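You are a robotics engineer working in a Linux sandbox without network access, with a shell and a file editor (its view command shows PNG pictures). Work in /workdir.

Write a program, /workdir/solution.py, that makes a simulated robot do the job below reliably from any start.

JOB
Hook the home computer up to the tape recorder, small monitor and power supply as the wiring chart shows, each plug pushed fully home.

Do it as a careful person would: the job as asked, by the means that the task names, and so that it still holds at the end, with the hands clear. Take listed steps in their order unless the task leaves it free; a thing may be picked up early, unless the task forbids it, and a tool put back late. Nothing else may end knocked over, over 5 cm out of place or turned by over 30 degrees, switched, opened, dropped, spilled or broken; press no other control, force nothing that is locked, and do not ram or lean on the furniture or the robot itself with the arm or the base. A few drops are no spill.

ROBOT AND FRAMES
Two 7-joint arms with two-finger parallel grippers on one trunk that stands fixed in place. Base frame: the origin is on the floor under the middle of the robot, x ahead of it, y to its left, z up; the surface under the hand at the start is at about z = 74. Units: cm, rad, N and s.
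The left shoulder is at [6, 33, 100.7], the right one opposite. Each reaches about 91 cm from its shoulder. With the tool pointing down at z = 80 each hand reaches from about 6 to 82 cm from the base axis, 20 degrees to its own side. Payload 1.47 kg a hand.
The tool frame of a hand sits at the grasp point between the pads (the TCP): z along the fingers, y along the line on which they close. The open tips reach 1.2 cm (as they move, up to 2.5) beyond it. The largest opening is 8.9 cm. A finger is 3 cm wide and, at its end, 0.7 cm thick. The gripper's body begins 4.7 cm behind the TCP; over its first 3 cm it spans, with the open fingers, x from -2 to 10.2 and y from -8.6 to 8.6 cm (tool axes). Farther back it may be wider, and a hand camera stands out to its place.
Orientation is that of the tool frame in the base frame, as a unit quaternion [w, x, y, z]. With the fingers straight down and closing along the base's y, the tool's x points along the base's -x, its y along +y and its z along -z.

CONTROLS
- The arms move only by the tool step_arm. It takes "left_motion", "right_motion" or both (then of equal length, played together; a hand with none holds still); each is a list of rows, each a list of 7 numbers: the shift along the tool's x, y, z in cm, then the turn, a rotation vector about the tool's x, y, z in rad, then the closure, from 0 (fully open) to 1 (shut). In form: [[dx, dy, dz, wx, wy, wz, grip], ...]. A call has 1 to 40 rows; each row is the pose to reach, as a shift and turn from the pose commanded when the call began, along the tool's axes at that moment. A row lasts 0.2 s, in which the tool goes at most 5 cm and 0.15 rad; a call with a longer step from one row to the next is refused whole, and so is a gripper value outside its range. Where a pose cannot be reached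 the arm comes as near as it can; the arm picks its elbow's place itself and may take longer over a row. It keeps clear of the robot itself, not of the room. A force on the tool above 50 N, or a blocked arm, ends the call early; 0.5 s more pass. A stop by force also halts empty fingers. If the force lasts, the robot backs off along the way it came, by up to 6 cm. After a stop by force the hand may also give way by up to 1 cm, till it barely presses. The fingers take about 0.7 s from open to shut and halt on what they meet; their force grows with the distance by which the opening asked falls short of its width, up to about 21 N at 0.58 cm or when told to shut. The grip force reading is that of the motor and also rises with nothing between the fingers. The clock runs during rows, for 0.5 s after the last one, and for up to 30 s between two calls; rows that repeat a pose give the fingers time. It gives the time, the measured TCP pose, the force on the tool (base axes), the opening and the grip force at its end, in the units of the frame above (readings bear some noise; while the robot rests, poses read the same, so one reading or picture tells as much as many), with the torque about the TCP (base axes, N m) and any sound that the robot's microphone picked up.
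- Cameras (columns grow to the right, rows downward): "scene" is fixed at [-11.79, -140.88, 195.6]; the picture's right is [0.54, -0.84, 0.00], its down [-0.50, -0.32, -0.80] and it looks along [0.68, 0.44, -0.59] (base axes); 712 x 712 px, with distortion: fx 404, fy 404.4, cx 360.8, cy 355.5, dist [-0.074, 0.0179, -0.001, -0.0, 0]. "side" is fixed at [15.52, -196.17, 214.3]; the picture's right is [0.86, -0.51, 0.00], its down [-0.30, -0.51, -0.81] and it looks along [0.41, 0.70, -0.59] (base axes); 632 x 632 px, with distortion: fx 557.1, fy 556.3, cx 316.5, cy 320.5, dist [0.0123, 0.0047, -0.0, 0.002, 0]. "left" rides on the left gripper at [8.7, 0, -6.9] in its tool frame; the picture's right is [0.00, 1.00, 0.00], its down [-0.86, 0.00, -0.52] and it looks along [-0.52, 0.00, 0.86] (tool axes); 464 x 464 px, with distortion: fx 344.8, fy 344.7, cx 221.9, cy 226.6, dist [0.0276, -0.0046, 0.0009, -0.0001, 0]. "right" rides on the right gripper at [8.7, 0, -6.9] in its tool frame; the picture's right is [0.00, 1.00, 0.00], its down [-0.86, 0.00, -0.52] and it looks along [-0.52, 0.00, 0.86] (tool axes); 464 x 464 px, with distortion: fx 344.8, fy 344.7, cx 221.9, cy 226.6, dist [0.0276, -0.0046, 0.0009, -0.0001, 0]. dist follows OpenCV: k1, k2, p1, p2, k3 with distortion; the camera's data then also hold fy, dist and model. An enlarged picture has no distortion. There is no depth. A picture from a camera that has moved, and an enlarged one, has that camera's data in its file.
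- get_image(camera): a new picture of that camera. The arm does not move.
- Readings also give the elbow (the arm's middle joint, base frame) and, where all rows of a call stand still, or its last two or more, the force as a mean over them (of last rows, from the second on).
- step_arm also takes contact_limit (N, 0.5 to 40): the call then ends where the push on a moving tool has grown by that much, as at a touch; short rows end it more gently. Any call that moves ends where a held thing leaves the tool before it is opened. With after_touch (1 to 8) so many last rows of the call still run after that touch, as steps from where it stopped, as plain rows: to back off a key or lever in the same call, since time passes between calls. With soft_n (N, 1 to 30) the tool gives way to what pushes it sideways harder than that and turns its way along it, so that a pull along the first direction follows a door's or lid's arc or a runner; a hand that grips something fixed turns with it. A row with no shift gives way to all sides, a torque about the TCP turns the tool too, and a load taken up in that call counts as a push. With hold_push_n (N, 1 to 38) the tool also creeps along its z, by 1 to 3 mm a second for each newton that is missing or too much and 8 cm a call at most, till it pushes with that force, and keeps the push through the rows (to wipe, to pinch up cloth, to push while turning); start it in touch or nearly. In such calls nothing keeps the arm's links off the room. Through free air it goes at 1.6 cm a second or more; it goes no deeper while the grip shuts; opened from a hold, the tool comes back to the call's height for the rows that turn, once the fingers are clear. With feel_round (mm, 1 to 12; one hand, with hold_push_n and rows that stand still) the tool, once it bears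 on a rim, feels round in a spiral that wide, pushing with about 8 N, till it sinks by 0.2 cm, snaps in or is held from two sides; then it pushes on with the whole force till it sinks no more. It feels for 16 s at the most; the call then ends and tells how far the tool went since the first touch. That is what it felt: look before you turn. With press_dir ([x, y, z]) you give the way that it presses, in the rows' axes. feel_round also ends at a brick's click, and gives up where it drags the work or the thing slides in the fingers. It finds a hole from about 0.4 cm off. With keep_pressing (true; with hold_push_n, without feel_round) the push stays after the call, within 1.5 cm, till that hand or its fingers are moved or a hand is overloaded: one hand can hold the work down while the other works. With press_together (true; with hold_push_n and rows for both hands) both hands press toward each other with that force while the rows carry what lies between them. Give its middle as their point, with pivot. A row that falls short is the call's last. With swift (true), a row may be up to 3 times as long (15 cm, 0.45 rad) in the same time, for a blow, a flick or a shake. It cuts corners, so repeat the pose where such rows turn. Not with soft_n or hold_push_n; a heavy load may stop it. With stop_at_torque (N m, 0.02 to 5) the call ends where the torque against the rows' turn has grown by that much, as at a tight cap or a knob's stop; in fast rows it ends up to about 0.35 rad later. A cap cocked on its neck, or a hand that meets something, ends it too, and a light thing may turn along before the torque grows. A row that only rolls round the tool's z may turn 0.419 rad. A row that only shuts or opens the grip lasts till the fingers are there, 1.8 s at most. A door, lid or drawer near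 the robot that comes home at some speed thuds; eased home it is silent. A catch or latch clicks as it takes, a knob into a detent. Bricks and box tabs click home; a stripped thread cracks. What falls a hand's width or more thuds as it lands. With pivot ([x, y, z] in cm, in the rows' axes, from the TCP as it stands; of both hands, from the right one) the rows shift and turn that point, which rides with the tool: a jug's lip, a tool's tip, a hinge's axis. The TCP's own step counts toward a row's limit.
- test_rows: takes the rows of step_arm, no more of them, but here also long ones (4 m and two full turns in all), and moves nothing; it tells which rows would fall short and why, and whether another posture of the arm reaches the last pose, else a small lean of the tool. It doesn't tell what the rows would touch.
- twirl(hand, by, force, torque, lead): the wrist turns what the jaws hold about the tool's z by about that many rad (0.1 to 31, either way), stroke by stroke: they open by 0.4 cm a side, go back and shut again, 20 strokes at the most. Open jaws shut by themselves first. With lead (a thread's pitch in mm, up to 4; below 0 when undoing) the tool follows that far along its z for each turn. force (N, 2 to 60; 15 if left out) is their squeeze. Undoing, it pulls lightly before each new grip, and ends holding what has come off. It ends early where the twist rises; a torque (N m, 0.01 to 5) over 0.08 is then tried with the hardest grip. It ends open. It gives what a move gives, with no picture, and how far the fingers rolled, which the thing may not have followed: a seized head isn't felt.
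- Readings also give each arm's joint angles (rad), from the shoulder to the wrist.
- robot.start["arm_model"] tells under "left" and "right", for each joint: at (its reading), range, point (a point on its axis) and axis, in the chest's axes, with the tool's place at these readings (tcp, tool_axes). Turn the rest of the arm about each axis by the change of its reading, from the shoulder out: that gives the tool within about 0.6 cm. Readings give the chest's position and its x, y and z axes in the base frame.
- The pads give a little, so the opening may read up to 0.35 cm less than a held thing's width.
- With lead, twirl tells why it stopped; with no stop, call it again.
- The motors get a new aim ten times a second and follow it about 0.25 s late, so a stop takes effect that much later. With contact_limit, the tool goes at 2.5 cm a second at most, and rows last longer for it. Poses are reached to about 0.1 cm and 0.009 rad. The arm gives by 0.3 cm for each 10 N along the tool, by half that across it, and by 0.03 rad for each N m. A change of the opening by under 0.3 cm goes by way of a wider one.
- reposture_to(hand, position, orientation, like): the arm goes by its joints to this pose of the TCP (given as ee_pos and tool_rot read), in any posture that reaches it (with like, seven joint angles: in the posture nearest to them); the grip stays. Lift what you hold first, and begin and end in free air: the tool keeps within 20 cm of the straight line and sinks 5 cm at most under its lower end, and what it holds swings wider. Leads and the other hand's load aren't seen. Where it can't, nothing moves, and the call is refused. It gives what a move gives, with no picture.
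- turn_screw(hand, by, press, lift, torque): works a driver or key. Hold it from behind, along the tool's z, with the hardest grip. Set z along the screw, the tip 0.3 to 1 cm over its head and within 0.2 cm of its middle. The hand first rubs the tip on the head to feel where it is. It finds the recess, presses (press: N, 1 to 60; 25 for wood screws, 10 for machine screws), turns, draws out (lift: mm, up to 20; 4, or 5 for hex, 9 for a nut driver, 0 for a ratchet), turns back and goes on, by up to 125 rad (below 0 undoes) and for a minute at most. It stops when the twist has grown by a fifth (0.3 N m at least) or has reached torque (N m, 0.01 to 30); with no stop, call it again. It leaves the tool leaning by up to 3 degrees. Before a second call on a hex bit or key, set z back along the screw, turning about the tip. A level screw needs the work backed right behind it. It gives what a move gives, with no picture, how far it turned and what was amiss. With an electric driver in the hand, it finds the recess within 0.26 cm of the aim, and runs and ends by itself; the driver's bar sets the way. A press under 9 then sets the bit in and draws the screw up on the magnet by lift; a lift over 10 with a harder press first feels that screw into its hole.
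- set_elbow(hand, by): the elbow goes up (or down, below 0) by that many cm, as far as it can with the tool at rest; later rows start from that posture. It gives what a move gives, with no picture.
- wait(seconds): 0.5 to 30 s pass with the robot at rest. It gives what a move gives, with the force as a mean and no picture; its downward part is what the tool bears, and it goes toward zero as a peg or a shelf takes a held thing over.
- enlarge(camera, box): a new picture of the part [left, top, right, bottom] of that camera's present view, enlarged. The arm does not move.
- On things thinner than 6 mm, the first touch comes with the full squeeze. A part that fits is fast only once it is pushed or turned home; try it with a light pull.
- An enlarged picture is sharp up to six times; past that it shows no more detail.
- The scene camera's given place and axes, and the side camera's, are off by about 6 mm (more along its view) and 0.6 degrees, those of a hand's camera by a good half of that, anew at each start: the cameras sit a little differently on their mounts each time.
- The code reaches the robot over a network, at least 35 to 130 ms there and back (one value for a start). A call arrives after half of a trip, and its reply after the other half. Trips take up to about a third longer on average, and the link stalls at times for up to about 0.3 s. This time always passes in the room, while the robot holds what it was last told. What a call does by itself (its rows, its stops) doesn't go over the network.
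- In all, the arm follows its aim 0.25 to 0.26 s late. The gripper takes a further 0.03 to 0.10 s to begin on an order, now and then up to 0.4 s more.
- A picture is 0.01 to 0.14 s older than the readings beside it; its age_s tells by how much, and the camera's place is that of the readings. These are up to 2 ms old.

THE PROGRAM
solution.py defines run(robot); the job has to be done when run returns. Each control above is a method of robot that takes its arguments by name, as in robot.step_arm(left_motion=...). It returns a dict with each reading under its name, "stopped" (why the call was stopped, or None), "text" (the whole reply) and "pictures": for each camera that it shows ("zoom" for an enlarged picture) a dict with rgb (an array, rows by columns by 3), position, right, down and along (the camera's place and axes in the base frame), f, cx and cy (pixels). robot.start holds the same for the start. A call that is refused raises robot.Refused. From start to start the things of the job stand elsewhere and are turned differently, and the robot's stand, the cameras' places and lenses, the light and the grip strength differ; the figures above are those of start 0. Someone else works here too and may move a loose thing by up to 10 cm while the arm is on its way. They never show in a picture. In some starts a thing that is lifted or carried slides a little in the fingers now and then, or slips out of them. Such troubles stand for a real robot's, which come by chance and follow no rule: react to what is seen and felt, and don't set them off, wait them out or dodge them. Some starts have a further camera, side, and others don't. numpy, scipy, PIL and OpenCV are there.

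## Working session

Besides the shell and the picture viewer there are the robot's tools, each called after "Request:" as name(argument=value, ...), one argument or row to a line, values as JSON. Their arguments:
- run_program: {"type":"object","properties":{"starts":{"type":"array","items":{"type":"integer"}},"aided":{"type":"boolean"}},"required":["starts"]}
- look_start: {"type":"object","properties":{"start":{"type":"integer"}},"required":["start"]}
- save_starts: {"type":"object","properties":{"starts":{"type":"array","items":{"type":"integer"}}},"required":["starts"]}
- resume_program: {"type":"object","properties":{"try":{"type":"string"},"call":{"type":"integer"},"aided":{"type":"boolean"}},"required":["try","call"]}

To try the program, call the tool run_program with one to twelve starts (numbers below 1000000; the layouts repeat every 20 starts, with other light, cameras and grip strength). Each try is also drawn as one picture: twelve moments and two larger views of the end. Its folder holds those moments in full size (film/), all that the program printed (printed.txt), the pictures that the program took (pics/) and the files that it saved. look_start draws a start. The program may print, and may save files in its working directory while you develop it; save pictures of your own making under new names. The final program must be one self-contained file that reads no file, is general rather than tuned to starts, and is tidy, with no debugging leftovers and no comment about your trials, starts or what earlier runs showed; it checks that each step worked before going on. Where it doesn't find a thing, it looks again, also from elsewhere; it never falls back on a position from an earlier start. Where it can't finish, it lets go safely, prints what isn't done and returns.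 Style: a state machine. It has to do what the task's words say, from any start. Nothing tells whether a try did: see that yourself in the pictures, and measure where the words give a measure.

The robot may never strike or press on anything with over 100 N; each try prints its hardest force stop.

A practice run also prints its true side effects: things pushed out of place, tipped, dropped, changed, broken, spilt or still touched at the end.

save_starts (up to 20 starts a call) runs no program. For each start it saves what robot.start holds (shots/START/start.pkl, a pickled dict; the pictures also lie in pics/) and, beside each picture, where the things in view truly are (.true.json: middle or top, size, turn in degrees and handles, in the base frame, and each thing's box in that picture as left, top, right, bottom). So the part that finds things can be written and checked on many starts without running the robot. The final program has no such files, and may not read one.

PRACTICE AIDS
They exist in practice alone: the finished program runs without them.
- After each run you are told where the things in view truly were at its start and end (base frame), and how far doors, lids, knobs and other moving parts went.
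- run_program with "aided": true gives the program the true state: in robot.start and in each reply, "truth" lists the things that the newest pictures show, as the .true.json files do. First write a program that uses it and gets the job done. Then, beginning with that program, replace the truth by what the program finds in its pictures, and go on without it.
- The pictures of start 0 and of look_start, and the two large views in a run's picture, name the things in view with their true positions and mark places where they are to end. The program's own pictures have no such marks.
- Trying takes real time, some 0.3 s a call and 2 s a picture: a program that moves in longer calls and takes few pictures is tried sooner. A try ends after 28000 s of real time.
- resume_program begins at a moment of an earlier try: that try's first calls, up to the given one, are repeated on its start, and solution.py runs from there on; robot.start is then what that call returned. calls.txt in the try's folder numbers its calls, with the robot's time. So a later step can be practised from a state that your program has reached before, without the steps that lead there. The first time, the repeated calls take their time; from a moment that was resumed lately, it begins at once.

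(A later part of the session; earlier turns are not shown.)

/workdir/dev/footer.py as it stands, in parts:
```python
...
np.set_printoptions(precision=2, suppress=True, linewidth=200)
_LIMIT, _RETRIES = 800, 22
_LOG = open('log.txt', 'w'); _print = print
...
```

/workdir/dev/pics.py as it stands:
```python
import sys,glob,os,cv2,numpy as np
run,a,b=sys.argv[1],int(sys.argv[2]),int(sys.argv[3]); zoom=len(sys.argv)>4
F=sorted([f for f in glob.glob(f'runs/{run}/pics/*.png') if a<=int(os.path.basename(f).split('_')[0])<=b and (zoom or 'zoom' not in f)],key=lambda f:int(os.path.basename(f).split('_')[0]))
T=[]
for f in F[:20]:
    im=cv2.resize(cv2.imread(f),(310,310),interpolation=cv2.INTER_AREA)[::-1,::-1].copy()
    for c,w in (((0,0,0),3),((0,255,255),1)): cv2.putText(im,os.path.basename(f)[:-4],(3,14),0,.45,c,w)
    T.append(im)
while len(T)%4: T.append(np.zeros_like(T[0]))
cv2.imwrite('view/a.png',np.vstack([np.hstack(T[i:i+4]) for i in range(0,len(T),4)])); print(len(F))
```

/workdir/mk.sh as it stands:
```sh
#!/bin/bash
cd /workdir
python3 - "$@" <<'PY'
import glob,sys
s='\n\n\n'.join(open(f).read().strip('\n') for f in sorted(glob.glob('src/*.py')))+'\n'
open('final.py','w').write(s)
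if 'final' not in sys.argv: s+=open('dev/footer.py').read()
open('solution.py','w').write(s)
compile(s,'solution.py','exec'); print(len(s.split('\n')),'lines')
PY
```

View /workdir/view/a.png

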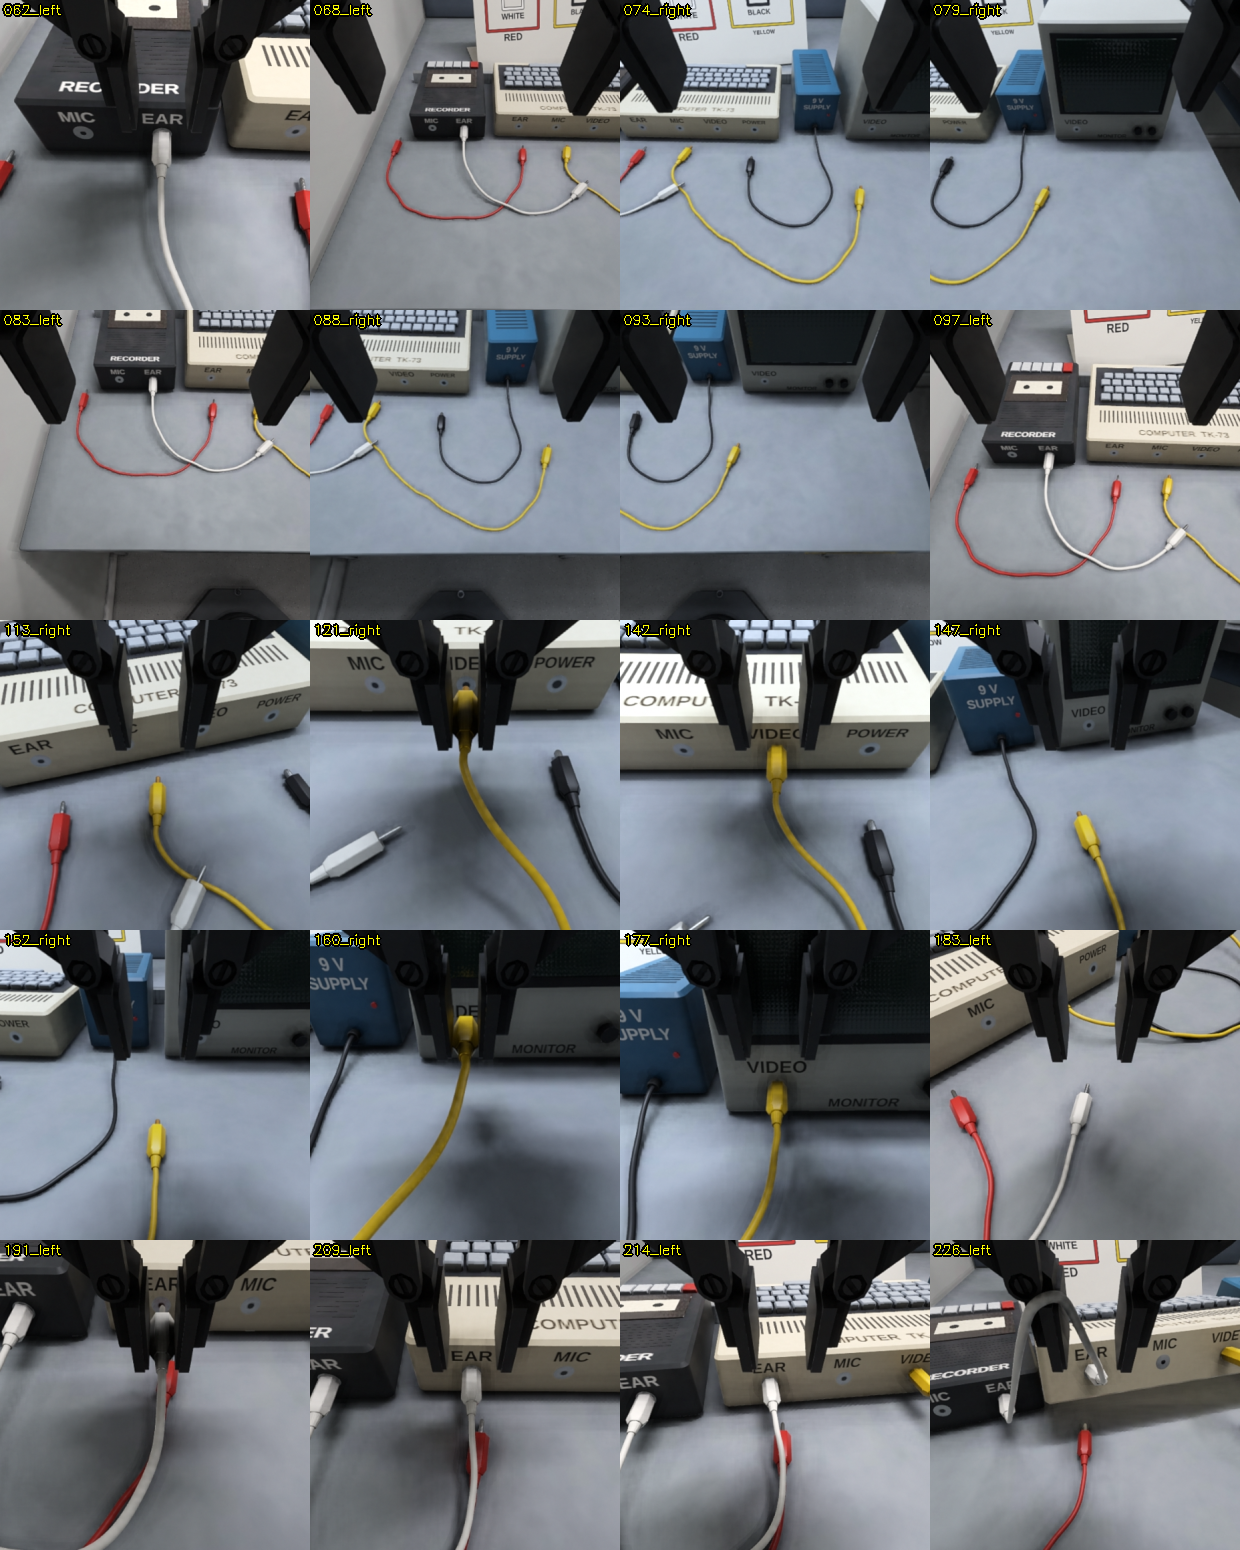

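```bash
cd /workdir && python3 dev/pics.py 017_start304 214 226 z; ./mk.sh; sed -i 's/^_LIMIT, _RETRIES = 800, 22/_LIMIT, _RETRIES = 195, 22/' solution.py
```

```text
4
1699 lines
```

View /workdir/view/a.png

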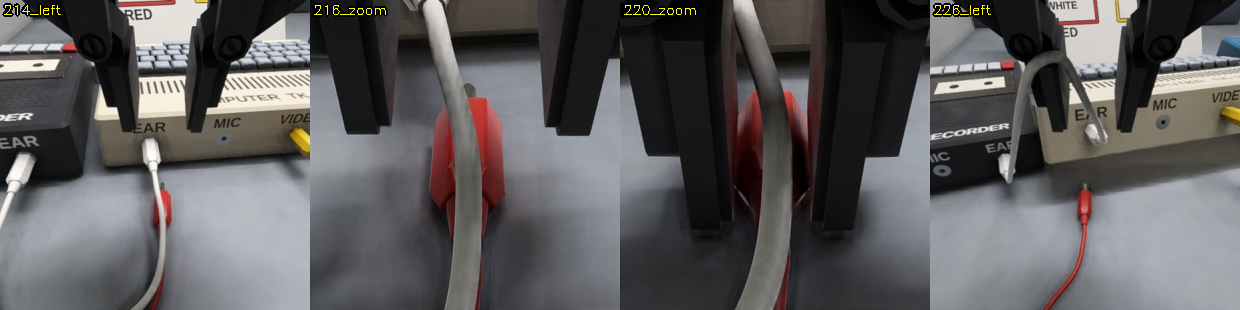

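Request:
run_program(
  starts=[304],
  aided=true,
)

```text
start 304: the program ran to its end; ended at 369 s after 197 calls; force stops 0; side effects: none; picture: runs/018_start304/film.png
truly, at the start (base frame, cm): white lead middle [38.1, 18.8, 74.3]; white plug middle [46.4, 24.5, 74.6], turned -92.0 degrees; white plug middle [46.0, 12.5, 74.6], turned -92.0 degrees; red lead middle [45.4, 33.3, 74.3]; red plug middle [55.9, 44.1, 74.6], turned -95.0 degrees; red plug middle [53.8, 20.7, 74.6], turned -95.0 degrees; yellow lead middle [39.9, -0.9, 74.3]; yellow plug middle [54.1, 12.6, 74.6], turned -108.0 degrees; yellow plug middle [44.8, -16.9, 74.6], turned -108.0 degrees; black lead middle [47.4, -8.0, 74.4]; black plug middle [51.4, 0.5, 74.6], turned -90.0 degrees; tape recorder middle [69.3, 34.5, 77.3], turned -90.0 degrees; home computer middle [69.0, 10.2, 77.5], turned -92.0 degrees; power supply middle [70.5, -11.5, 78.5], turned -90.0 degrees; small monitor middle [68.6, -28.2, 84.5], turned -91.0 degrees
truly, at the end (base frame, cm): white lead middle [49.4, 26.3, 76.3]; white plug middle [57.3, 31.5, 77.0], turned -90.0 degrees; white plug middle [57.9, 21.0, 77.0], turned -90.0 degrees; red lead middle [45.1, 33.8, 74.3]; red plug middle [55.9, 44.1, 74.6], turned -95.0 degrees; red plug middle [53.6, 21.4, 74.6], turned -96.0 degrees; yellow lead middle [46.7, -8.1, 75.3]; yellow plug middle [57.2, 7.1, 77.0], turned -92.0 degrees; yellow plug middle [57.0, -21.8, 77.0], turned -91.0 degrees; black lead middle [48.0, -9.1, 74.4]; black plug middle [51.7, 0.6, 74.6], turned -84.0 degrees; home computer middle [69.0, 10.2, 77.5], turned -92.0 degrees; tape recorder middle [69.3, 34.5, 77.3], turned -90.0 degrees; blue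 wiping cloth middle [47.3, -62.2, 85.1]; power supply middle [70.5, -11.5, 78.5], turned -90.0 degrees; small monitor middle [68.6, -28.2, 84.5], turned -91.0 degrees
home 4 attempts 11 calls 197
```

```bash
cd /workdir; ls; ls src dev; wc -l src/*; ls runs/018_start304 | head -20; python3 dev/seq.py '018*' | head -50
```

```text
dev
final.py
final_v011.py
final_v016.py
mk.sh
pics
runs
shots
solution.py
src
src_v010
start0
view
dev:
a1.py
a2.py
a3.py
a4.py
a5.py
a6.py
a7.py
a8.py
b1.py
b2.py
b3.py
b4.py
b5.py
b6.py
base.py
cam.py
e1.py
e2.py
e3.py
e4.py
e5.py
ed.py
fake.py
fingers.py
footer.py
gg.py
hand0.py
head.py
kin.py
lg.sh
mem.py
mont.py
off.py
pics.py
pl.py
plantest.py
post.py
pp.py
seq.py
sheet.py
show.py
t1.py
t10.py
t11.py
t12.py
t13.py
t14.py
t15.py
t16.py
t17.py
t2.py
t3.py
t4.py
t5.py
t6.py
t7.py
t8.py
t9.py

src:
00_head.py
10_geometry.py
20_arm.py
30_views.py
40_shapes.py
50_finding.py
60_hand.py
70_scene.py
80_planning.py
90_job.py
   51 src/00_head.py
   67 src/10_geometry.py
   87 src/20_arm.py
  130 src/30_views.py
   88 src/40_shapes.py
  237 src/50_finding.py
  117 src/60_hand.py
  180 src/70_scene.py
  172 src/80_planning.py
  465 src/90_job.py
 1594 total
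calls.txt
film
film.png
log.txt
pics
printed.txt
solution.py
v000.pkl
v001.pkl
v002.pkl
v003.pkl
v004.pkl
v005.pkl
v006.pkl
v007.pkl
v008.pkl
v009.pkl
v010.pkl
v011.pkl
v012.pkl
018_start304 ST.+(noplan).
  red/rec/MIC@49:S.a.a.+
  yel/mon/VID@115:a.agciPrvOK.+
  red/com/MIC@181:agcL. DEV ABORTZ END calls 197 rt 811
```

```bash
cd /workdir; cat src/90*
```

```text
# --------------------------------------------------------------------------- the job

class State(Enum):
    FIRST_LOOK = auto()
    SURVEY = auto()
    TOUCH_TABLE = auto()
    CHOOSE = auto()
    APPROACH = auto()
    GRASP = auto()
    CARRY = auto()
    AIM = auto()
    PUSH = auto()
    RELEASE = auto()
    VERIFY = auto()
    RESEAT = auto()
    LAY_DOWN = auto()
    FINAL_CHECK = auto()
    REVISIT = auto()
    FINISH = auto()
    DONE = auto()


MOST_ATTEMPTS = 20
ATTEMPTS_IN_A_ROW = 5
ATTEMPTS_BEFORE_SURVEY = 3
STRIKES_THAT_BAR = 2
SEARCH_OFFSETS = [(0, 0), (0, 0.2), (0, -0.2), (0.2, 0), (-0.2, 0), (0, 0.4), (0, -0.4)]
SOFT_LANDING = (1.5, 0.6, 0.4, 0.25, 0.15, 0.07, 0.0)
SNAG_FORCE = 4.0


class Job:
    """The state machine. Each state is the method of its name, and returns the state to follow."""

    def __init__(self, robot):
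        self.robot, self.readings = robot, dict(robot.start)
        self.hands = [Hand(robot, name, self.readings) for name in ("left", "right")]
        self.scene = Scene(ROUGH_TABLE_HEIGHT)
        self.planner = Planner(self.scene, self.hands)
        self.table_touched = self.surveyed = self.checked = False
        self.attempts, self.firm_pushes, self.strikes = Counter(), Counter(), defaultdict(Counter)
        self.pushed_with, self.home, self.unsure = {}, set(), []
        self.link = self.plan = self.plug = self.held = self.held_as_seen = None
        self.levelling, self.attempts_without_gain = 0.0, 0

    def run(self):
        state = State.FIRST_LOOK
        while state is not State.DONE:
            try:
                state = getattr(self, state.name.lower())()
            except self.robot.Refused as refusal:
                print(f"A call was refused: {refusal}")
                state = State.DONE if state is State.FINISH else State.FINISH

    # ---- helpers

    @property
    def hand(self):
        return self.plan.hand

    @property
    def socket(self):
        return self.scene.socket(self.link)

    @property
    def gripping(self):
        """Whether the fingers are shut on any part of a plug."""
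        return self.hand.closure == 1 and self.hand.opening > 0.7

    @property
    def holding(self):
        """Whether the fingers are shut squarely on a plug's body."""
        return self.gripping and 1.1 < self.hand.opening < 1.6

    def rise(self, hand):
        """Draw a low hand up and back from the devices."""
        missing = self.scene.table + HIGH - 1 - hand.aim.p[2]
        if missing > 0:
            lifted = hand.aim.shifted(min(missing, 5) * UP)
            hand.move(lifted, hand.aim.shifted([-3 if hand.aim.p[0] > 36 else 0, 0, missing + 1]), stride=2.0)

    def travel(self, hand, goal, joints=None):
        """Take an empty hand through free air to goal. Tells whether it got there."""
        self.rise(hand)
        joints = self.planner.posture(hand, goal) if joints is None else joints
        route = None if joints is None else self.planner.route(hand, goal, joints)
        return route is not None and all(hand.swing(*stop) for stop in route)

    def park(self, hand):
        place = self.planner.parking(hand)
        return norm(hand.pose.p - place.p) < 3 or self.travel(hand, place)

    def come_over(self, goal):
        """Bring the planned hand high over goal, in the planned posture. Tells whether it got there."""
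        hand, high = self.hand, goal.shifted(HIGH * UP)
        self.park(self.planner.other(hand))
        self.rise(hand)
        if abs(hand.opening - self.plan.grip.opening) > 0.2:
            self.let_go()
        return self.travel(hand, high, hand.arm.solve(high, self.plan.lean, hand.joints))

    def go_down(self, goal):
        """Lower the fingers round a plug and shut them, unless they land on something high."""
        hand = self.hand
        if hand.move(*(goal.shifted(height * UP) for height in SOFT_LANDING), stride=0.6, rest=1, guard=6):
            hand.settle(goal, 0.1)
        elif 0.15 < hand.pose.p[2] - goal.p[2] < 0.8:
            hand.move(hand.aim.shifted(-0.25 * UP), rest=1)
        if hand.pose.p[2] - goal.p[2] < 0.8:
            hand.set_opening(0)

    def let_go(self):
        self.hand.set_opening(self.plan.grip.opening)

    def look_round(self, rounds):
        """Visit viewpoints along the row, and give the views from each: the whole, and two halves enlarged."""
        for back, tilt, aside in VIEWPOINTS[:rounds]:
            for hand, y in zip((self.hands[0], self.hands[1], self.hands[1]), (23, -15, -35)):
                row = self.scene.row()
                place = [max(32, row[0] - back), min(row[1] + y + aside, self.scene.wall - 15), self.scene.table + 26]
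                other = self.planner.other(hand)
                if abs(other.pose.p[1] - place[1]) < 28:
                    self.park(other)
                if not self.travel(hand, tool_pose(place, radians(tilt))):
                    continue
                if hand.opening < FULL_OPENING - 0.1:
                    hand.set_opening(FULL_OPENING)
                picture = hand.picture()
                hand.calibrate(picture)
                halves = [hand.zoom([row[0] - 2, place[1] + dy, self.scene.table + SOCKET_HEIGHT], 13)
                          for dy in (10, -10)]
                yield hand, [hand.view(picture), *halves]

    def look_here(self):
        """See how the devices stand and the plugs lie under the hand."""
        view = self.hand.look()
        self.scene.track_devices([view])
        self.scene.note_plugs(view, set(PINS) - {self.link.colour})
        self.scene.note_plugs(view, [self.link.colour], fading=9.0)

    def look_again(self):
        self.rise(self.hand)
        self.look_here()
        return State.CHOOSE

    def plugged_links(self, hand, view, links):
        """Those of the links whose socket is in this view of the hand's camera, with a plug right in it."""
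        plugged = set()
        for link in (link for link in links if link.device in self.scene.devices):
            socket = self.scene.socket(link)
            if view.shows(socket.apply([[0, 0, 0], [-3, 0, 0]])).all():
                plug = seated_plug(hand.zoom(socket.apply([-1.2, 0, 0]), 3.2), socket, link.colour)
                if plug is not None and (socket.p - plug.p) @ socket.R[:, 0] < 0.65:
                    plugged.add(link)
        return plugged

    def precedence(self, link):
        """Power last, failing links later, a lead's ends in order, and no lead hung over a loose plug."""
        return (link.label == "POWER", self.attempts[link] // ATTEMPTS_IN_A_ROW,
                self.scene.empty_links(link.colour).index(link), int(10 * self.scene.overhang(link)))

    def note_hold(self, plug):
        """Note how the plug sits in the fingers. Tells whether it can go into its socket so.

        The hand will lean back to level a drooping plug. It cannot lean toward the device, so a plug
        that points up is levelled by raising the hand once its pin is in the hole.
        """
        to_tool, pin = self.hand.pose.inverse(), PINS[self.link.colour][0]
        axes = attitude(plug.yaw, min(plug.pitch, 0))
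        self.held_as_seen = to_tool @ plug
        self.held = to_tool @ Pose(plug.apply([pin, 0, 0]) - pin * axes[:, 0], axes)
        self.levelling = (pin - GRIP_MIDDLE) * np.sin(max(plug.pitch, 0))
        hull = (self.socket @ self.held.inverse()).apply(gripper_hull(1.4))
        return abs(plug.pitch) < radians(12) and self.scene.gap(hull) > -0.15

    def before_socket(self, gap, rise):
        """The tool's pose that holds the pin's tip this far before its socket and this far above it."""
        return self.socket @ Pose([-PINS[self.link.colour][0] - gap, 0, rise], np.eye(3)) @ self.held.inverse()

    def press(self, end, entered=False):
        """Advance by small steps toward end and past the snap. Tells whether the pin met no rim.

        The tool is held to the line, but gives way a little to what guides the pin. A device may
        slide till the rail behind it takes the push.
        """
        hand, link, axes, pin = self.hand, self.link, self.socket.R, PINS[self.link.colour][0]
        give, touched_at, snapped_at = np.zeros(3), None, None
        for _ in range(30):
            along = (hand.pose.p - end.p) @ axes[:, 0]
            rise = 0.0 if entered else self.levelling * np.clip((pin + along) / 0.6, 0, 1)
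            on_line = end.shifted(axes @ (give + [along, 0, rise]))
            hand.move(hand.corrected(on_line, 0.9).shifted((0.25 if snapped_at is None else 0.15) * axes[:, 0]), rest=2)
            depth, force = pin + (hand.pose.p - end.p) @ axes[:, 0], hand.force @ axes
            if touched_at is None and -force[0] > 2.2:
                touched_at = depth
            if snapped_at is None and "snap" in self.readings["text"]:
                snapped_at = depth
                self.home.add(link)
            elif snapped_at is not None:
                if -force[0] > 11 or depth > snapped_at + 0.25:
                    break
            elif -force[0] > 7 and not entered and depth < 0.5 and (depth < 0.1 or depth < touched_at + 0.12):
                return False
            elif -force[0] > 18 or depth > pin + 3:
                self.firm_pushes[link] += 1
                break
            if not self.holding:
                break
            give = np.clip(give + np.where(np.abs(force) > 2, force, 0) * 0.015, [0, -0.4, -0.4], [0, 0.4, 0.08])
        return True

    # ---- states

    def first_look(self):
        """Take a rough idea of the row from the pictures given at the start."""
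        for hand in self.hands:
            picture = self.readings["pictures"][hand.name]
            hand.calibrate(picture)
            view = hand.view(picture)
            self.scene.find_devices([view])
            self.scene.note_wall(view)
        return State.SURVEY

    def survey(self):
        """Look from one place after another till the devices and the plugs still needed are found."""
        scene, wanted = self.scene, PINS if self.link is None else [self.link.colour]
        least = 3 if self.link is None or self.attempts_without_gain >= ATTEMPTS_BEFORE_SURVEY else 1
        self.surveyed, self.attempts_without_gain = True, 0
        for count, (hand, views) in enumerate(self.look_round(len(VIEWPOINTS)), 1):
            scene.find_devices(views)
            scene.note_wall(views[0])
            overlooked = self.plugged_links(hand, views[0], set(self.pushed_with) - scene.filled)
            scene.filled |= overlooked
            self.unsure += overlooked
            scene.note_plugs(views[0], [colour for colour in PINS if scene.empty_links(colour)])
            if count >= least and all(scene.knows(colour) for colour in wanted):
                break
        if "computer" not in scene.devices:
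            return State.FINISH
        return State.CHOOSE if self.table_touched or "monitor" not in scene.devices else State.TOUCH_TABLE

    def touch_table(self):
        """Feel the table's height, on which all that the cameras tell depends."""
        self.table_touched, hand, heights = True, self.hands[1], []
        hand.set_opening(0)
        for place in self.planner.bare_places()[:3]:
            down = tool_pose(place + (FINGER_REACH + 0.3) * UP, radians(14))
            if not self.travel(hand, down.shifted(HIGH * UP)):
                continue
            if hand.move(down.shifted(1.2 * UP), guard=8):
                hand.move(down.shifted(-2 * UP), stride=0.085, guard=4)
            heights.append(hand.pose.apply(fingertips(0))[:, 2].min())
            if abs(heights[-1] - self.scene.table) < 0.2:
                break
        self.rise(hand)
        if heights and abs(min(heights) - self.scene.table) > 0.2:
            self.scene.reset(min(heights))
            return State.SURVEY
        return State.CHOOSE

    def choose(self):
        """Take the next link of the chart and the loose plug that suits it, and plan how to join them."""
        if self.unsure:
            self.link = self.unsure.pop()
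            return State.REVISIT
        links = [link for link in CHART if link not in self.scene.filled and self.attempts[link] < MOST_ATTEMPTS]
        if not links:
            return State.FINISH if self.checked else State.FINAL_CHECK
        link = self.link = min(links, key=self.precedence)
        in_doubt = self.attempts_without_gain >= ATTEMPTS_BEFORE_SURVEY or not self.scene.knows(link.colour)
        if in_doubt and not self.surveyed:
            return State.SURVEY
        self.surveyed = False
        self.attempts[link] += 1
        self.attempts_without_gain += 1
        self.plug = self.scene.plug_for(link)
        barred = {way for way, strikes in self.strikes[link].items() if strikes >= STRIKES_THAT_BAR}
        plan = self.plug and self.planner.plan(link, self.plug, barred, self.attempts[link])
        if plan is not None:
            self.plan = plan
            return State.APPROACH
        if self.plug is not None and not barred:
            self.scene.doubt_plug(link.colour, self.plug)
        self.strikes[link].clear()
        self.attempts[link] += 2
        return State.CHOOSE

    def approach(self):
        """Come over the plug, and see that it still lies where it was."""
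        goal = self.plug @ self.plan.grip.tool()
        if not self.come_over(goal):
            self.strikes[self.link][self.hand.name, self.plan.lean] = STRIKES_THAT_BAR
            return State.CHOOSE
        self.hand.move(goal.shifted(HOVER * UP), rest=1)
        self.look_here()
        for seen in self.scene.plugs[self.link.colour]:
            if same_plug(seen.pose, self.plug) and abs(wrap(seen.pose.yaw - self.plug.yaw)) < radians(15):
                self.plug = seen.pose
                return State.GRASP
        return State.CHOOSE

    def grasp(self):
        """Measure the plug from close by, grip it, and see how it sits in the fingers."""
        hand, grip, colour, scene = self.hand, self.plan.grip, self.link.colour, self.scene
        hand.move((self.plug @ grip.tool()).shifted(2.5 * UP), rest=1, guard=6)
        view = hand.zoom(self.plug.apply([-1.2, 0, 0]), 3.2)
        plug, match = refit_plug(view, colour, self.plug, [0.15, 0.12, 0, 0.05, 0, 0])
        scene.forget_plug(colour, self.plug)
        if match > 0.2:
            self.plug = plug
        elif not scene.doubts(colour, self.plug):
            scene.doubt_plug(colour, self.plug)
            return self.look_again()
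        goal = self.plug @ grip.tool()
        self.go_down(goal)
        if not self.holding:
            self.strikes[self.link][grip] = STRIKES_THAT_BAR
            scene.doubt_plug(colour, self.plug)
        if not (self.holding and self.plan.direct) or hand.pose.p[2] - goal.p[2] > 0.42 - 0.6 * grip.tilt:
            return State.LAY_DOWN
        tool, squared = hand.pose, grip.held().R
        centred = tool.inverse().apply(self.plug.apply(PLUG_MIDDLE)) * [1, 0, 1]
        expected = tool @ Pose(centred + HALF_BODY * squared[:, 0], squared)
        plug, match = gripped_plug(hand.zoom(self.plug.apply([-1.2, 0, 0]), 3.0), colour, expected, scene.table)
        return State.CARRY if match > 0.22 and self.note_hold(plug) else State.LAY_DOWN

    def carry(self):
        """Bring the plug to just before and below its socket, where both show between the fingers."""
        hand, link = self.hand, self.link
        lifted = hand.aim.shifted((SOCKET_HEIGHT + 2) * UP)
        if not (hand.move(lifted, self.before_socket(4.0, 2.6), stride=1.0, rest=1, guard=SNAG_FORCE) and self.holding):
            return State.LAY_DOWN
        self.scene.track_devices([hand.look()], [link.device])
        near = self.before_socket(1.5, -0.7)
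        aside = near.inverse().apply(self.socket.p)[1]
        arrived = hand.move(near.shifted(aside * near.R[:, 1]), stride=0.7, rest=1, guard=SNAG_FORCE)
        if self.holding and not arrived:
            self.scene.trust[link.device] = 0.0
        return State.AIM if self.holding and arrived else State.LAY_DOWN

    def aim(self):
        """Measure the socket and the plug, which may have slid in the fingers, in one picture."""
        hand, link, socket = self.hand, self.link, self.socket
        view = hand.zoom((socket.p + (hand.pose @ self.held).apply([-2.5, 0, 0])) / 2, 3.6)
        place = find_socket(view, socket, link.colour)
        if place is None:
            self.scene.trust[link.device] = 0.0
            return State.LAY_DOWN
        self.scene.shift(link.device, place - socket.p)
        plug, match = held_plug(view, link.colour, hand.pose @ self.held_as_seen)
        return State.PUSH if match > 0.24 and self.note_hold(plug) else State.LAY_DOWN

    def push(self):
        """Push the plug in; where its pin meets the rim, draw back and try a little to one side."""
        hand, socket = self.hand, self.socket
        self.pushed_with[self.link] = self.plan
        for left, up in SEARCH_OFFSETS:
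            end = (socket @ self.held.inverse()).shifted(socket.R @ [0, left, up])
            start = end.shifted(-(PINS[self.link.colour][0] + 0.3) * socket.R[:, 0])
            hand.move(start, stride=0.5, rest=1)
            hand.settle(start, 0.06)
            if not self.holding:
                break
            if self.press(end) or not self.holding:
                return State.RELEASE
            hand.move(hand.pose.shifted(-0.5 * socket.R[:, 0]))
        return State.LAY_DOWN

    def release(self):
        """Ease off the push, open, and lift the fingers clear of the plug."""
        hand, axis = self.hand, self.socket.R[:, 0]
        hand.move(hand.pose, rest=1)
        self.scene.shift(self.link.device, axis * max(0.0, ((hand.pose @ self.held).p - self.socket.p) @ axis))
        self.let_go()
        hand.move(hand.aim.shifted(-0.6 * axis), hand.aim.shifted(-0.6 * axis + 5 * UP), stride=1.5, rest=1)
        self.checked = False
        return State.VERIFY

    def verify(self):
        """See that the plug sits in its socket. It is home if it snapped, or yields to no further push."""
        link, scene = self.link, self.scene
        scene.filled.add(link)
        self.look_here()
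        socket = self.socket
        view = self.hand.zoom(socket.apply([-1.2, 0, 0]), 3.2)
        self.plug = seated_plug(view, socket, link.colour)
        if self.firm_pushes[link] >= 3:
            self.home.add(link)
        if self.plug is None and find_socket(view, socket, link.colour) is not None:
            self.home.discard(link)
        if self.plug is not None and (socket.p - self.plug.p) @ socket.R[:, 0] > 0.75:
            self.home.discard(link)
        if link in self.home:
            print(f"The {link.colour} plug is in the {link.device}'s {link.label} socket.")
            self.attempts_without_gain = 0
            return State.CHOOSE
        self.attempts[link] += 1
        if self.plug is None:
            scene.filled.remove(link)
            self.firm_pushes[link] = 0
            return self.look_again()
        return State.RESEAT if self.attempts[link] < MOST_ATTEMPTS + 3 else State.CHOOSE

    def reseat(self):
        """Grip a plug anew that sticks in its socket but is not home, and push again."""
        hand, axis = self.hand, self.socket.R[:, 0]
        self.go_down((self.plug @ self.plan.grip.held().inverse()).shifted(-0.3 * UP))
        self.held = hand.pose.inverse() @ self.plug
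        if self.holding:
            self.press(hand.pose.shifted(axis * ((self.socket.p - self.plug.p) @ axis)), entered=True)
        return State.RELEASE

    def lay_down(self):
        """Lay the plug on the open table, to take it anew; if its lead snags, where it is."""
        hand = self.hand
        goal = self.planner.laying_pose(self.plan.place, self.plug, self.plan.grip)
        self.strikes[self.link][self.plan.grip] += 1
        if self.gripping:
            back = hand.aim.shifted(0.5 * (UP - heading(self.plan.place.yaw)))
            lifted = back.shifted((goal.p[2] + (4.5 if self.holding else 1.5) - back.p[2]) * UP)
            over = goal.shifted((lifted.p[2] - goal.p[2]) * UP)
            moved = hand.move(back, lifted, over, goal.shifted(0.8 * UP), stride=1.0, guard=SNAG_FORCE)
            if moved and not self.plan.direct:
                self.strikes[self.link].clear()
        if self.gripping:
            hand.move(Pose([*hand.aim.p[:2], goal.p[2] + 0.1], hand.aim.R), stride=0.3, guard=SNAG_FORCE)
        self.let_go()
        return self.look_again()

    def final_check(self):
        """Look along the row once more, and go back to any socket in which no plug is seen."""
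        self.checked, unseen = True, set(self.scene.filled)
        for hand, views in self.look_round(2):
            self.scene.find_devices(views)
            unseen -= self.plugged_links(hand, views[0], unseen)
            if not unseen:
                break
        self.unsure = [link for link in unseen if self.attempts[link] < MOST_ATTEMPTS]
        return State.CHOOSE

    def revisit(self):
        """Come over a socket again, with the hand and the posture that put its plug in."""
        self.plan = self.pushed_with[self.link]
        goal = self.socket @ self.plan.grip.held().inverse()
        if not self.come_over(goal.shifted(-5 * self.socket.R[:, 0])):
            return State.CHOOSE
        self.hand.move(goal.shifted(5 * UP - 1.5 * self.socket.R[:, 0]), rest=1, guard=6)
        return State.VERIFY

    def finish(self):
        """Let go, take the hands away, and tell what is left undone."""
        missing = [link for link in CHART if link not in self.scene.filled & self.home]
        for link in missing:
            print(f"Not done: the {link.colour} plug into the {link.device}'s {link.label} socket.")
        if not missing:
            print("All plugs are home.")
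        for hand in self.hands:
            if hand.closure == 1:
                hand.set_opening(3.0)
            self.rise(hand)
        return State.DONE


def run(robot):
    Job(robot).run()
```

```bash
cd /workdir; cat src/80* src/70*
```

```text
# --------------------------------------------------------------------------- grips and postures

class Grip(namedtuple("Grip", "tilt yaw roll opening ahead")):
    """How the fingers meet a lying plug; ahead is how far its body's front stands out before them."""

    def merit(self):
        """Less than 1 by as much as the fingers are askew."""
        return 1 - 0.6 * abs(np.sin(self.yaw)) - abs(self.tilt - 0.05) - abs(self.roll) - 0.1 * self.ahead

    def tool(self):
        """The tool's pose in the plug's frame, with the lowest corner of the tips on the table."""
        behind = self.ahead + FINGER_HALF_WIDTH * np.cos(self.tilt) + FINGER_REACH * np.sin(self.tilt)
        level = tool_pose(PLUG_MIDDLE + (HALF_BODY - behind) * heading(self.yaw), self.tilt, self.yaw, self.roll)
        up = attitude(self.yaw, 0, self.roll)[:, 2]
        lowest = level.apply(fingertips(self.opening))[:, 2].min()
        return level.shifted(-up * (AXIS_HEIGHT + lowest) / up[2])

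    def held(self):
        """The plug's pose in the tool's frame once the pads have turned it their way."""
        turned = Pose(PLUG_MIDDLE + HALF_BODY * heading(self.yaw), attitude(self.yaw, 0, self.roll))
        return self.tool().inverse() @ turned


Plan = namedtuple("Plan", "hand grip lean direct place")
LEANS = radians([-65, -55, -42, -28, -12, 10, 25, 40])
HOVER, HIGH = 9.0, 16.0
ENOUGH_ROOM = 0.45

# Rounds of looking along the row: how far back from it, the hand's tilt in degrees, how far aside.
VIEWPOINTS = [(24, 12, 0), (24, -6, 0), (14, 4, -9), (34, 14, 7)]


def grips_for(link):
    """Grips with which a plug can go straight into this socket.

    Upright fingers hold most of the plug. The monitor is tall, so there the hand has to lean back
    to keep the gripper's body off it.
    """
    tilts = (21,) if link.device == "monitor" else (3, 18)
    return [Grip(radians(tilt), radians(yaw), 0.0, 2.5 + abs(yaw) / 45, 0.35 if tilt < 15 else 0.25)
            for yaw in (0, 12, -12, 24, -24) for tilt in tilts]


def rescue_grips():
    """Grips that only serve to lay an awkwardly lying plug somewhere better."""
    return [Grip(radians(tilt), radians(yaw + about), radians(roll), 2.2 + abs(yaw) / 35, ahead)
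            for roll in (0, 8, -8, 15, -15) for yaw in (0, 15, -15, 35, -35)
            for tilt, ahead in ((14, -0.2), (25, -0.2), (0, -0.2), (14, 0.7)) for about in (0, 180)]


class Planner:
    """Chooses hands, grips and postures that keep off the joints' limits, the wall and the devices."""

    def __init__(self, scene, hands):
        self.scene, self.hands = scene, hands

    def other(self, hand):
        return next(other for other in self.hands if other is not hand)

    def home(self, hand):
        """Where the wrist has room to turn right round."""
        return tool_pose([34, 25 * hand.side, self.scene.table + 33], radians(8))

    def parking(self, hand):
        y = -34 if hand.side < 0 else min(self.scene.wall - 16, 40)
        return tool_pose([32, y, self.scene.table + 34], radians(8), radians(-10 * hand.side))

    def clearance(self, hand, joints):
        """The least distance of the arm and its gripper from the wall, the things and the table."""
        links, tool = hand.arm.links(joints)
        hull = tool.apply(gripper_hull(hand.opening))
        return min(self.scene.gap(links) - LINK_RADIUS, self.scene.gap(hull), hull[:, 2].min() - self.scene.table - 5)

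    def room(self, hand, postures):
        """How easy the tightest posture is: 1 is ample, 0 is at a joint's limit or too near something."""
        if postures is None:
            return -np.inf
        least = 1.0
        for joints in postures:
            links = hand.arm.links(joints)[0]
            least = min(least, hand.arm.spare(joints), (links[0, 2] - LOWEST_ELBOW) / 5,
                        (self.scene.gap(links[:4]) - LINK_RADIUS - 1.5) / 5,
                        (self.scene.gap(links[4:]) - LINK_RADIUS - 0.3) / 2)
        return least

    def posture(self, hand, goal):
        """Joint angles for a pose in free air: with room, and near those that the arm has."""
        postures = [hand.arm.solve(goal, lean, hand.joints) for lean in LEANS]
        return max((joints for joints in postures if joints is not None), default=None,
                   key=lambda joints: min(self.room(hand, [joints]), 0.6) - 0.1 * norm(joints - hand.joints))

    def route(self, hand, goal, joints):
        """The stops (pose, posture) on a way to goal by the joints that keeps clear of things, or None."""
        home = self.home(hand)
        leans = [hand.arm.lean(hand.arm.frames(posture)[0]) for posture in (hand.joints, joints)]
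        stops = [(home, hand.arm.solve(home, lean, hand.joints)) for lean in leans]
        stops = [stop for stop in stops if stop[1] is not None]
        best, best_way = -np.inf, None
        for way in ([], stops[:1], stops[1:], stops):
            postures = [hand.joints] + [posture for _, posture in way] + [joints]
            passed = np.vstack([np.linspace(a, b, 14)[1:] for a, b in zip(postures, postures[1:])])[:-1]
            least = min(3.0, *(self.clearance(hand, posture) for posture in passed)) - 0.2 * len(way)
            if least > best:
                best, best_way = least, way + [(goal, joints)]
        return best_way if best > min(0.0, self.clearance(hand, hand.joints) - 0.5) else None

    def elbow_room(self, point, but=None):
        """The distance from a point on the table to the nearest loose plug, but for one; 4 at most."""
        plugs = [plug.pose for plugs in self.scene.plugs.values() for plug in plugs if plug.pose is not but]
        return min([4.0] + [norm(plug.apply([x, 0, 0]) - point) for plug in plugs for x in (0, -3, -6)])

    def bare_places(self):
        """Places on the table before the monitor, those far from the plugs first."""
        places = self.scene.devices["monitor"].apply([[-x, y, 0] for x in (7, 10) for y in (0, 4, 8)])
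        return sorted(places, key=lambda place: -self.elbow_room(place))

    def laying_place(self, link, plug, attempt):
        """A place where a plug can lie handily in front of its socket; each attempt prefers another."""
        socket = self.scene.socket(link)
        places = [socket @ Pose([-x, y, AXIS_HEIGHT - SOCKET_HEIGHT], np.eye(3))
                  for y in (0, -1.5, 1.5) for x in (5.5, 8)]
        first = (attempt - 1) % len(places)
        return max(places[first:] + places[:first],
                   key=lambda place: min(2 * norm(place.p - plug.p), self.elbow_room(place.apply(PLUG_MIDDLE), plug)))

    def plan(self, link, plug, barred, attempt):
        """The best way to take a lying plug to its socket, else to a better place; None if there is none."""
        socket, place = self.scene.socket(link), self.laying_place(link, plug, attempt)
        for direct, grips in ((True, grips_for(link)), (False, rescue_grips())):
            grips = [grip for grip in grips if grip not in barred and self.fits(plug @ grip.tool(), grip)]
            best, best_plan = 0.1, None
            for grip in sorted(grips, key=Grip.merit, reverse=True)[:15]:
                start = plug @ grip.tool()
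                if direct:
                    end, axis = socket @ grip.held().inverse(), socket.R[:, 0]
                    path = [end.shifted(-5 * axis + 2 * UP), end.shifted(axis), end.shifted([-4, 0, 9])]
                else:
                    end = self.laying_pose(place, plug, grip)
                    path = [end.shifted(4 * UP), end, end.shifted(HOVER * UP)]
                for hand, lean in itertools.product(self.hands, LEANS):
                    across = max(0, *(-hand.side * (pose.p[1] - 6) for pose in (start, end)))
                    merit = grip.merit() - 0.02 * across
                    if merit <= best or (hand.name, lean) in barred:
                        continue
                    joints = hand.arm.solve(start.shifted(HIGH * UP), lean, hand.joints)
                    if joints is None or self.room(hand, [joints]) < 0:
                        continue
                    room = self.room(hand, hand.arm.follow(joints, [start, start.shifted(4 * UP), *path]))
                    merit = (merit - 0.02 * norm(joints - hand.joints)) * np.clip(room / ENOUGH_ROOM, 0, 1)
                    if merit > best:
                        best, best_plan = merit, Plan(hand, grip, lean, direct, place)
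            if best_plan:
                return best_plan
        return None

    def fits(self, tool, grip):
        """Whether the gripper is clear of things at this pose, with its camera on the robot's side."""
        return tool.R[1, 1] > 0.25 and self.scene.gap(tool.apply(gripper_hull(grip.opening))) > 0.6

    @staticmethod
    def laying_pose(place, plug, grip):
        """The tool's pose that lays a plug at place, turned toward its way as far as the wrist may."""
        start = plug @ grip.tool()
        yaw = wrap(plug.yaw + grip.yaw)
        if np.cos(grip.yaw) > 0:
            wanted = wrap(place.yaw - yaw)
        else:
            wanted = np.clip(wrap(place.yaw - yaw - np.pi), -1.0 - yaw, 1.0 - yaw)
        middle = Pose(plug.apply(PLUG_MIDDLE), np.eye(3))
        return Pose(place.apply(PLUG_MIDDLE), attitude(wanted)) @ middle.inverse() @ start


# --------------------------------------------------------------------------- what is known of the table

def side_by_side(row):
    """Whether none of these sightings of devices stands before or in another."""
    return all(abs(row[one].pose.p[1] - row[other].pose.p[1]) > (DEVICES[one][0] + DEVICES[other][0]) / 2 - 2
               for one, other in itertools.combinations(row, 2))


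class Scene:
    """The devices, the loose plugs and the filled sockets as last seen."""

    def __init__(self, table):
        self.table, self.seen_wall = table, None
        self.devices, self.filled = {}, set()
        self.trust = dict.fromkeys(DEVICES, 0.0)
        self.plugs = {colour: [] for colour in PINS}
        self.doubted = {colour: [] for colour in PINS}

    def reset(self, table):
        """Take a new height of the table; the plugs have to be found again."""
        for name in self.devices:
            self.shift(name, (table - self.table) * UP)
        self.table, self.plugs = table, {colour: [] for colour in PINS}

    def shift(self, name, by):
        self.devices[name] = self.devices[name].shifted(by)

    @property
    def wall(self):
        """Where the wall on the left stands. Till it is seen, it is taken to be close."""
        if self.seen_wall is not None:
            return self.seen_wall
        return max(NEAREST_WALL, self.devices["recorder"].p[1] + 13) if "recorder" in self.devices else NEAREST_WALL

    def socket(self, link):
        return self.devices[link.device] @ Pose([0, SOCKETS[link.device][link.label], SOCKET_HEIGHT], np.eye(3))

    def filled_labels(self, name):
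        return [link.label for link in self.filled if link.device == name]

    def row(self):
        """Roughly the middle of the computer's front; with no device found, the middle of the work area."""
        beside = {"computer": 0.0, "recorder": 24.0, "monitor": -38.0}
        places = (self.devices[name].p - [0, y, 0] for name, y in beside.items() if name in self.devices)
        return next(places, np.r_[np.mean(WORK_AREA, 0), self.table])

    def obstacles(self):
        """Boxes (frame, low corner, high corner) round the devices, the supply and the plugs in place."""
        boxes = [(pose, [0, -DEVICES[name][0] / 2, 0], [DEVICES[name][1], DEVICES[name][0] / 2, DEVICES[name][2] + 0.2])
                 for name, pose in self.devices.items()]
        if "computer" in self.devices:
            boxes.append((self.devices["computer"], [0.5, -27, 0], [22, -16.5, 9]))
        if "monitor" in self.devices:
            boxes.append((self.devices["monitor"], [-1.5, -10, 1], [0, -4, 5]))
        return boxes + [(self.socket(link), [-4, -0.7, -0.7], [0, 0.7, 0.7]) for link in self.filled]

    def gap(self, points):
        """The least distance from these points to the wall and the obstacles; negative inside them."""
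        gaps = [self.wall - points[:, 1].max()]
        for pose, low, high in self.obstacles():
            local = pose.inverse().apply(points)
            gaps.append(np.maximum(low - local, local - high).max(1).min())
        return min(gaps)

    def is_free(self, points):
        """Which points lie on the open table in front of the devices."""
        free = (points[..., 1] < self.wall - 0.5) & (points[..., 0] < self.row()[0] + 3)
        for name, pose in self.devices.items():
            local = pose.inverse().apply(points)
            free &= (local[..., 0] < -0.6) | (np.abs(local[..., 1]) > DEVICES[name][0] / 2 + 9)
        return free

    def _in_view(self, views, name):
        if name not in self.devices:
            return False
        front = self.devices[name].apply(face_outline(name, self.filled_labels(name))[:, :3])
        return max(view.shows(front).sum() for view in views) >= 45

    def track_devices(self, views, names=DEVICES):
        """Refine the poses of the devices that these views show about where they were."""
        for name in names:
            if self._in_view(views, name):
                pose, match = track_device(views, name, self.devices[name], self.filled_labels(name))
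                if match > 0.27 and self._rings_show(views, name, pose):
                    self.devices[name] = pose

    def find_devices(self, views):
        """Look for the devices anew, and keep the best finds that stand side by side."""
        rows = [dict(pair for pair in zip(DEVICES, row) if pair[1] is not None)
                for row in itertools.product(*(self._sightings(views, name) for name in DEVICES))]
        best = max(filter(side_by_side, rows), default=None, key=lambda row: sum(seen.quality for seen in row.values()))
        if best is not None:
            self.devices = {name: seen.pose for name, seen in best.items()}
            self.trust = {name: best[name].quality if name in best else 0.0 for name in DEVICES}

    def _sightings(self, views, name):
        """Where a device may stand. A new find counts only with an end in view, as the sockets look alike."""
        filled, width, in_view = self.filled_labels(name), DEVICES[name][0], self._in_view(views, name)
        ends = [[[0, side * (width / 2 + beyond), z] for z in (1, 5) for beyond in (-1, 1)] for side in (1, -1)]
        found = [(pose, match) for pose, match in device_candidates(views, name, self.table, filled)
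                 if any(view.shows(pose.apply(ends)).all(1).any() for view in views)]
        if in_view:
            pose, match = track_device(views, name, self.devices[name], filled)
            found.append((pose, match + 0.04))
        found = [Sighting(pose, match - 2 * clutter(views, name, pose)) for pose, match in found
                 if self._rings_show(views, name, pose)]
        found = [seen for seen in found if seen.quality > 0.27]
        if name in self.devices:
            found.append(Sighting(self.devices[name], self.trust[name] * (0.6 if in_view else 1.0)))
        return found if filled else found + [None]

    def trusts(self, name):
        return self.trust[name] > 0.2

    def _rings_show(self, views, name, pose):
        """Whether most of the free sockets in view are seen where this pose puts them."""
        seen = []
        for label, y in SOCKETS[name].items():
            spots = pose.apply([[0, y + dy, SOCKET_HEIGHT + dz] for dy in (0, -0.12, 0.12) for dz in (0, -0.12, 0.12)])
            rims = np.vstack([spots + [0, 0.7, 0], spots - [0, 0.7, 0]])
            showing = [view for view in views if view.shows(rims).all()]
            if showing and label not in self.filled_labels(name):
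                seen.append(max(ring_marks(view, spots)[0].max() for view in showing) > 0.05)
        return not seen or np.mean(seen) > 0.6

    def note_wall(self, view):
        if "recorder" in self.devices:
            self.seen_wall = find_wall(view, self.devices["recorder"]) or self.seen_wall

    def note_plugs(self, view, colours, fading=0.6):
        """Note the loose plugs that a view shows. Older sightings in its field lose that much quality."""
        for link in self.filled:
            view.cover(self.socket(link).apply(box([-4, -0.8, -0.7], [0, 0.8, 0.7])))
        top = TopView(view, self.table + AXIS_HEIGHT, self.is_free)
        for colour in colours:
            new = [Sighting(pose, quality - 0.3 * self.doubts(colour, pose)) for pose, quality in top.plugs(colour)]
            old = [Sighting(pose, quality - fading * top.shows_plug(pose)) for pose, quality in self.plugs[colour]]
            self.plugs[colour] = distinct_plugs(new + [plug for plug in old if plug.quality > 0.7])

    def doubts(self, colour, pose):
        """How often a plug seen at this place could not be taken."""
        return sum(same_plug(pose, other) for other in self.doubted[colour])

    def forget_plug(self, colour, pose):
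        self.plugs[colour] = [plug for plug in self.plugs[colour] if not same_plug(plug.pose, pose)]

    def doubt_plug(self, colour, pose):
        self.doubted[colour].append(pose)
        self.forget_plug(colour, pose)

    def empty_links(self, colour):
        return [link for link in CHART if link.colour == colour and link not in self.filled]

    def loose_plugs(self, colour):
        return self.plugs[colour][:len(self.empty_links(colour))]

    def knows(self, colour):
        """Whether the loose plugs of a lead and the devices that they go to have all been plainly seen."""
        links = self.empty_links(colour)
        return all(self.trusts(link.device) for link in links) and \
            sum(plug.quality > 1.2 for plug in self.plugs[colour]) >= len(links)

    def plug_for(self, link):
        """The loose plug for a link, so chosen that its lead does not cross itself; or None."""
        links, plugs = self.empty_links(link.colour), [plug.pose for plug in self.loose_plugs(link.colour)]
        if not plugs or not all(self.trusts(other.device) for other in links):
            return None
        if len(plugs) == 1:
            nearest = min(links, key=lambda other: abs(self.socket(other).p[1] - plugs[0].p[1]))
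            return plugs[0] if link == nearest else None
        leftmost = max(links, key=lambda other: self.socket(other).p[1])
        return (max if link == leftmost else min)(plugs, key=lambda plug: plug.p[1])

    def overhang(self, link):
        """From 0 to 1: how squarely the lead would hang from this socket over a loose plug of another."""
        if link.device not in self.devices:
            return 1.0
        places = [self.socket(link).inverse().apply(plug.pose.apply(PLUG_MIDDLE))
                  for colour in PINS if colour != link.colour for plug in self.loose_plugs(colour)]
        return max((max(0, 1 - abs(y) / 5) * np.clip(1 + x / 22, 0, 1) for x, y, _ in places), default=0.0)
```

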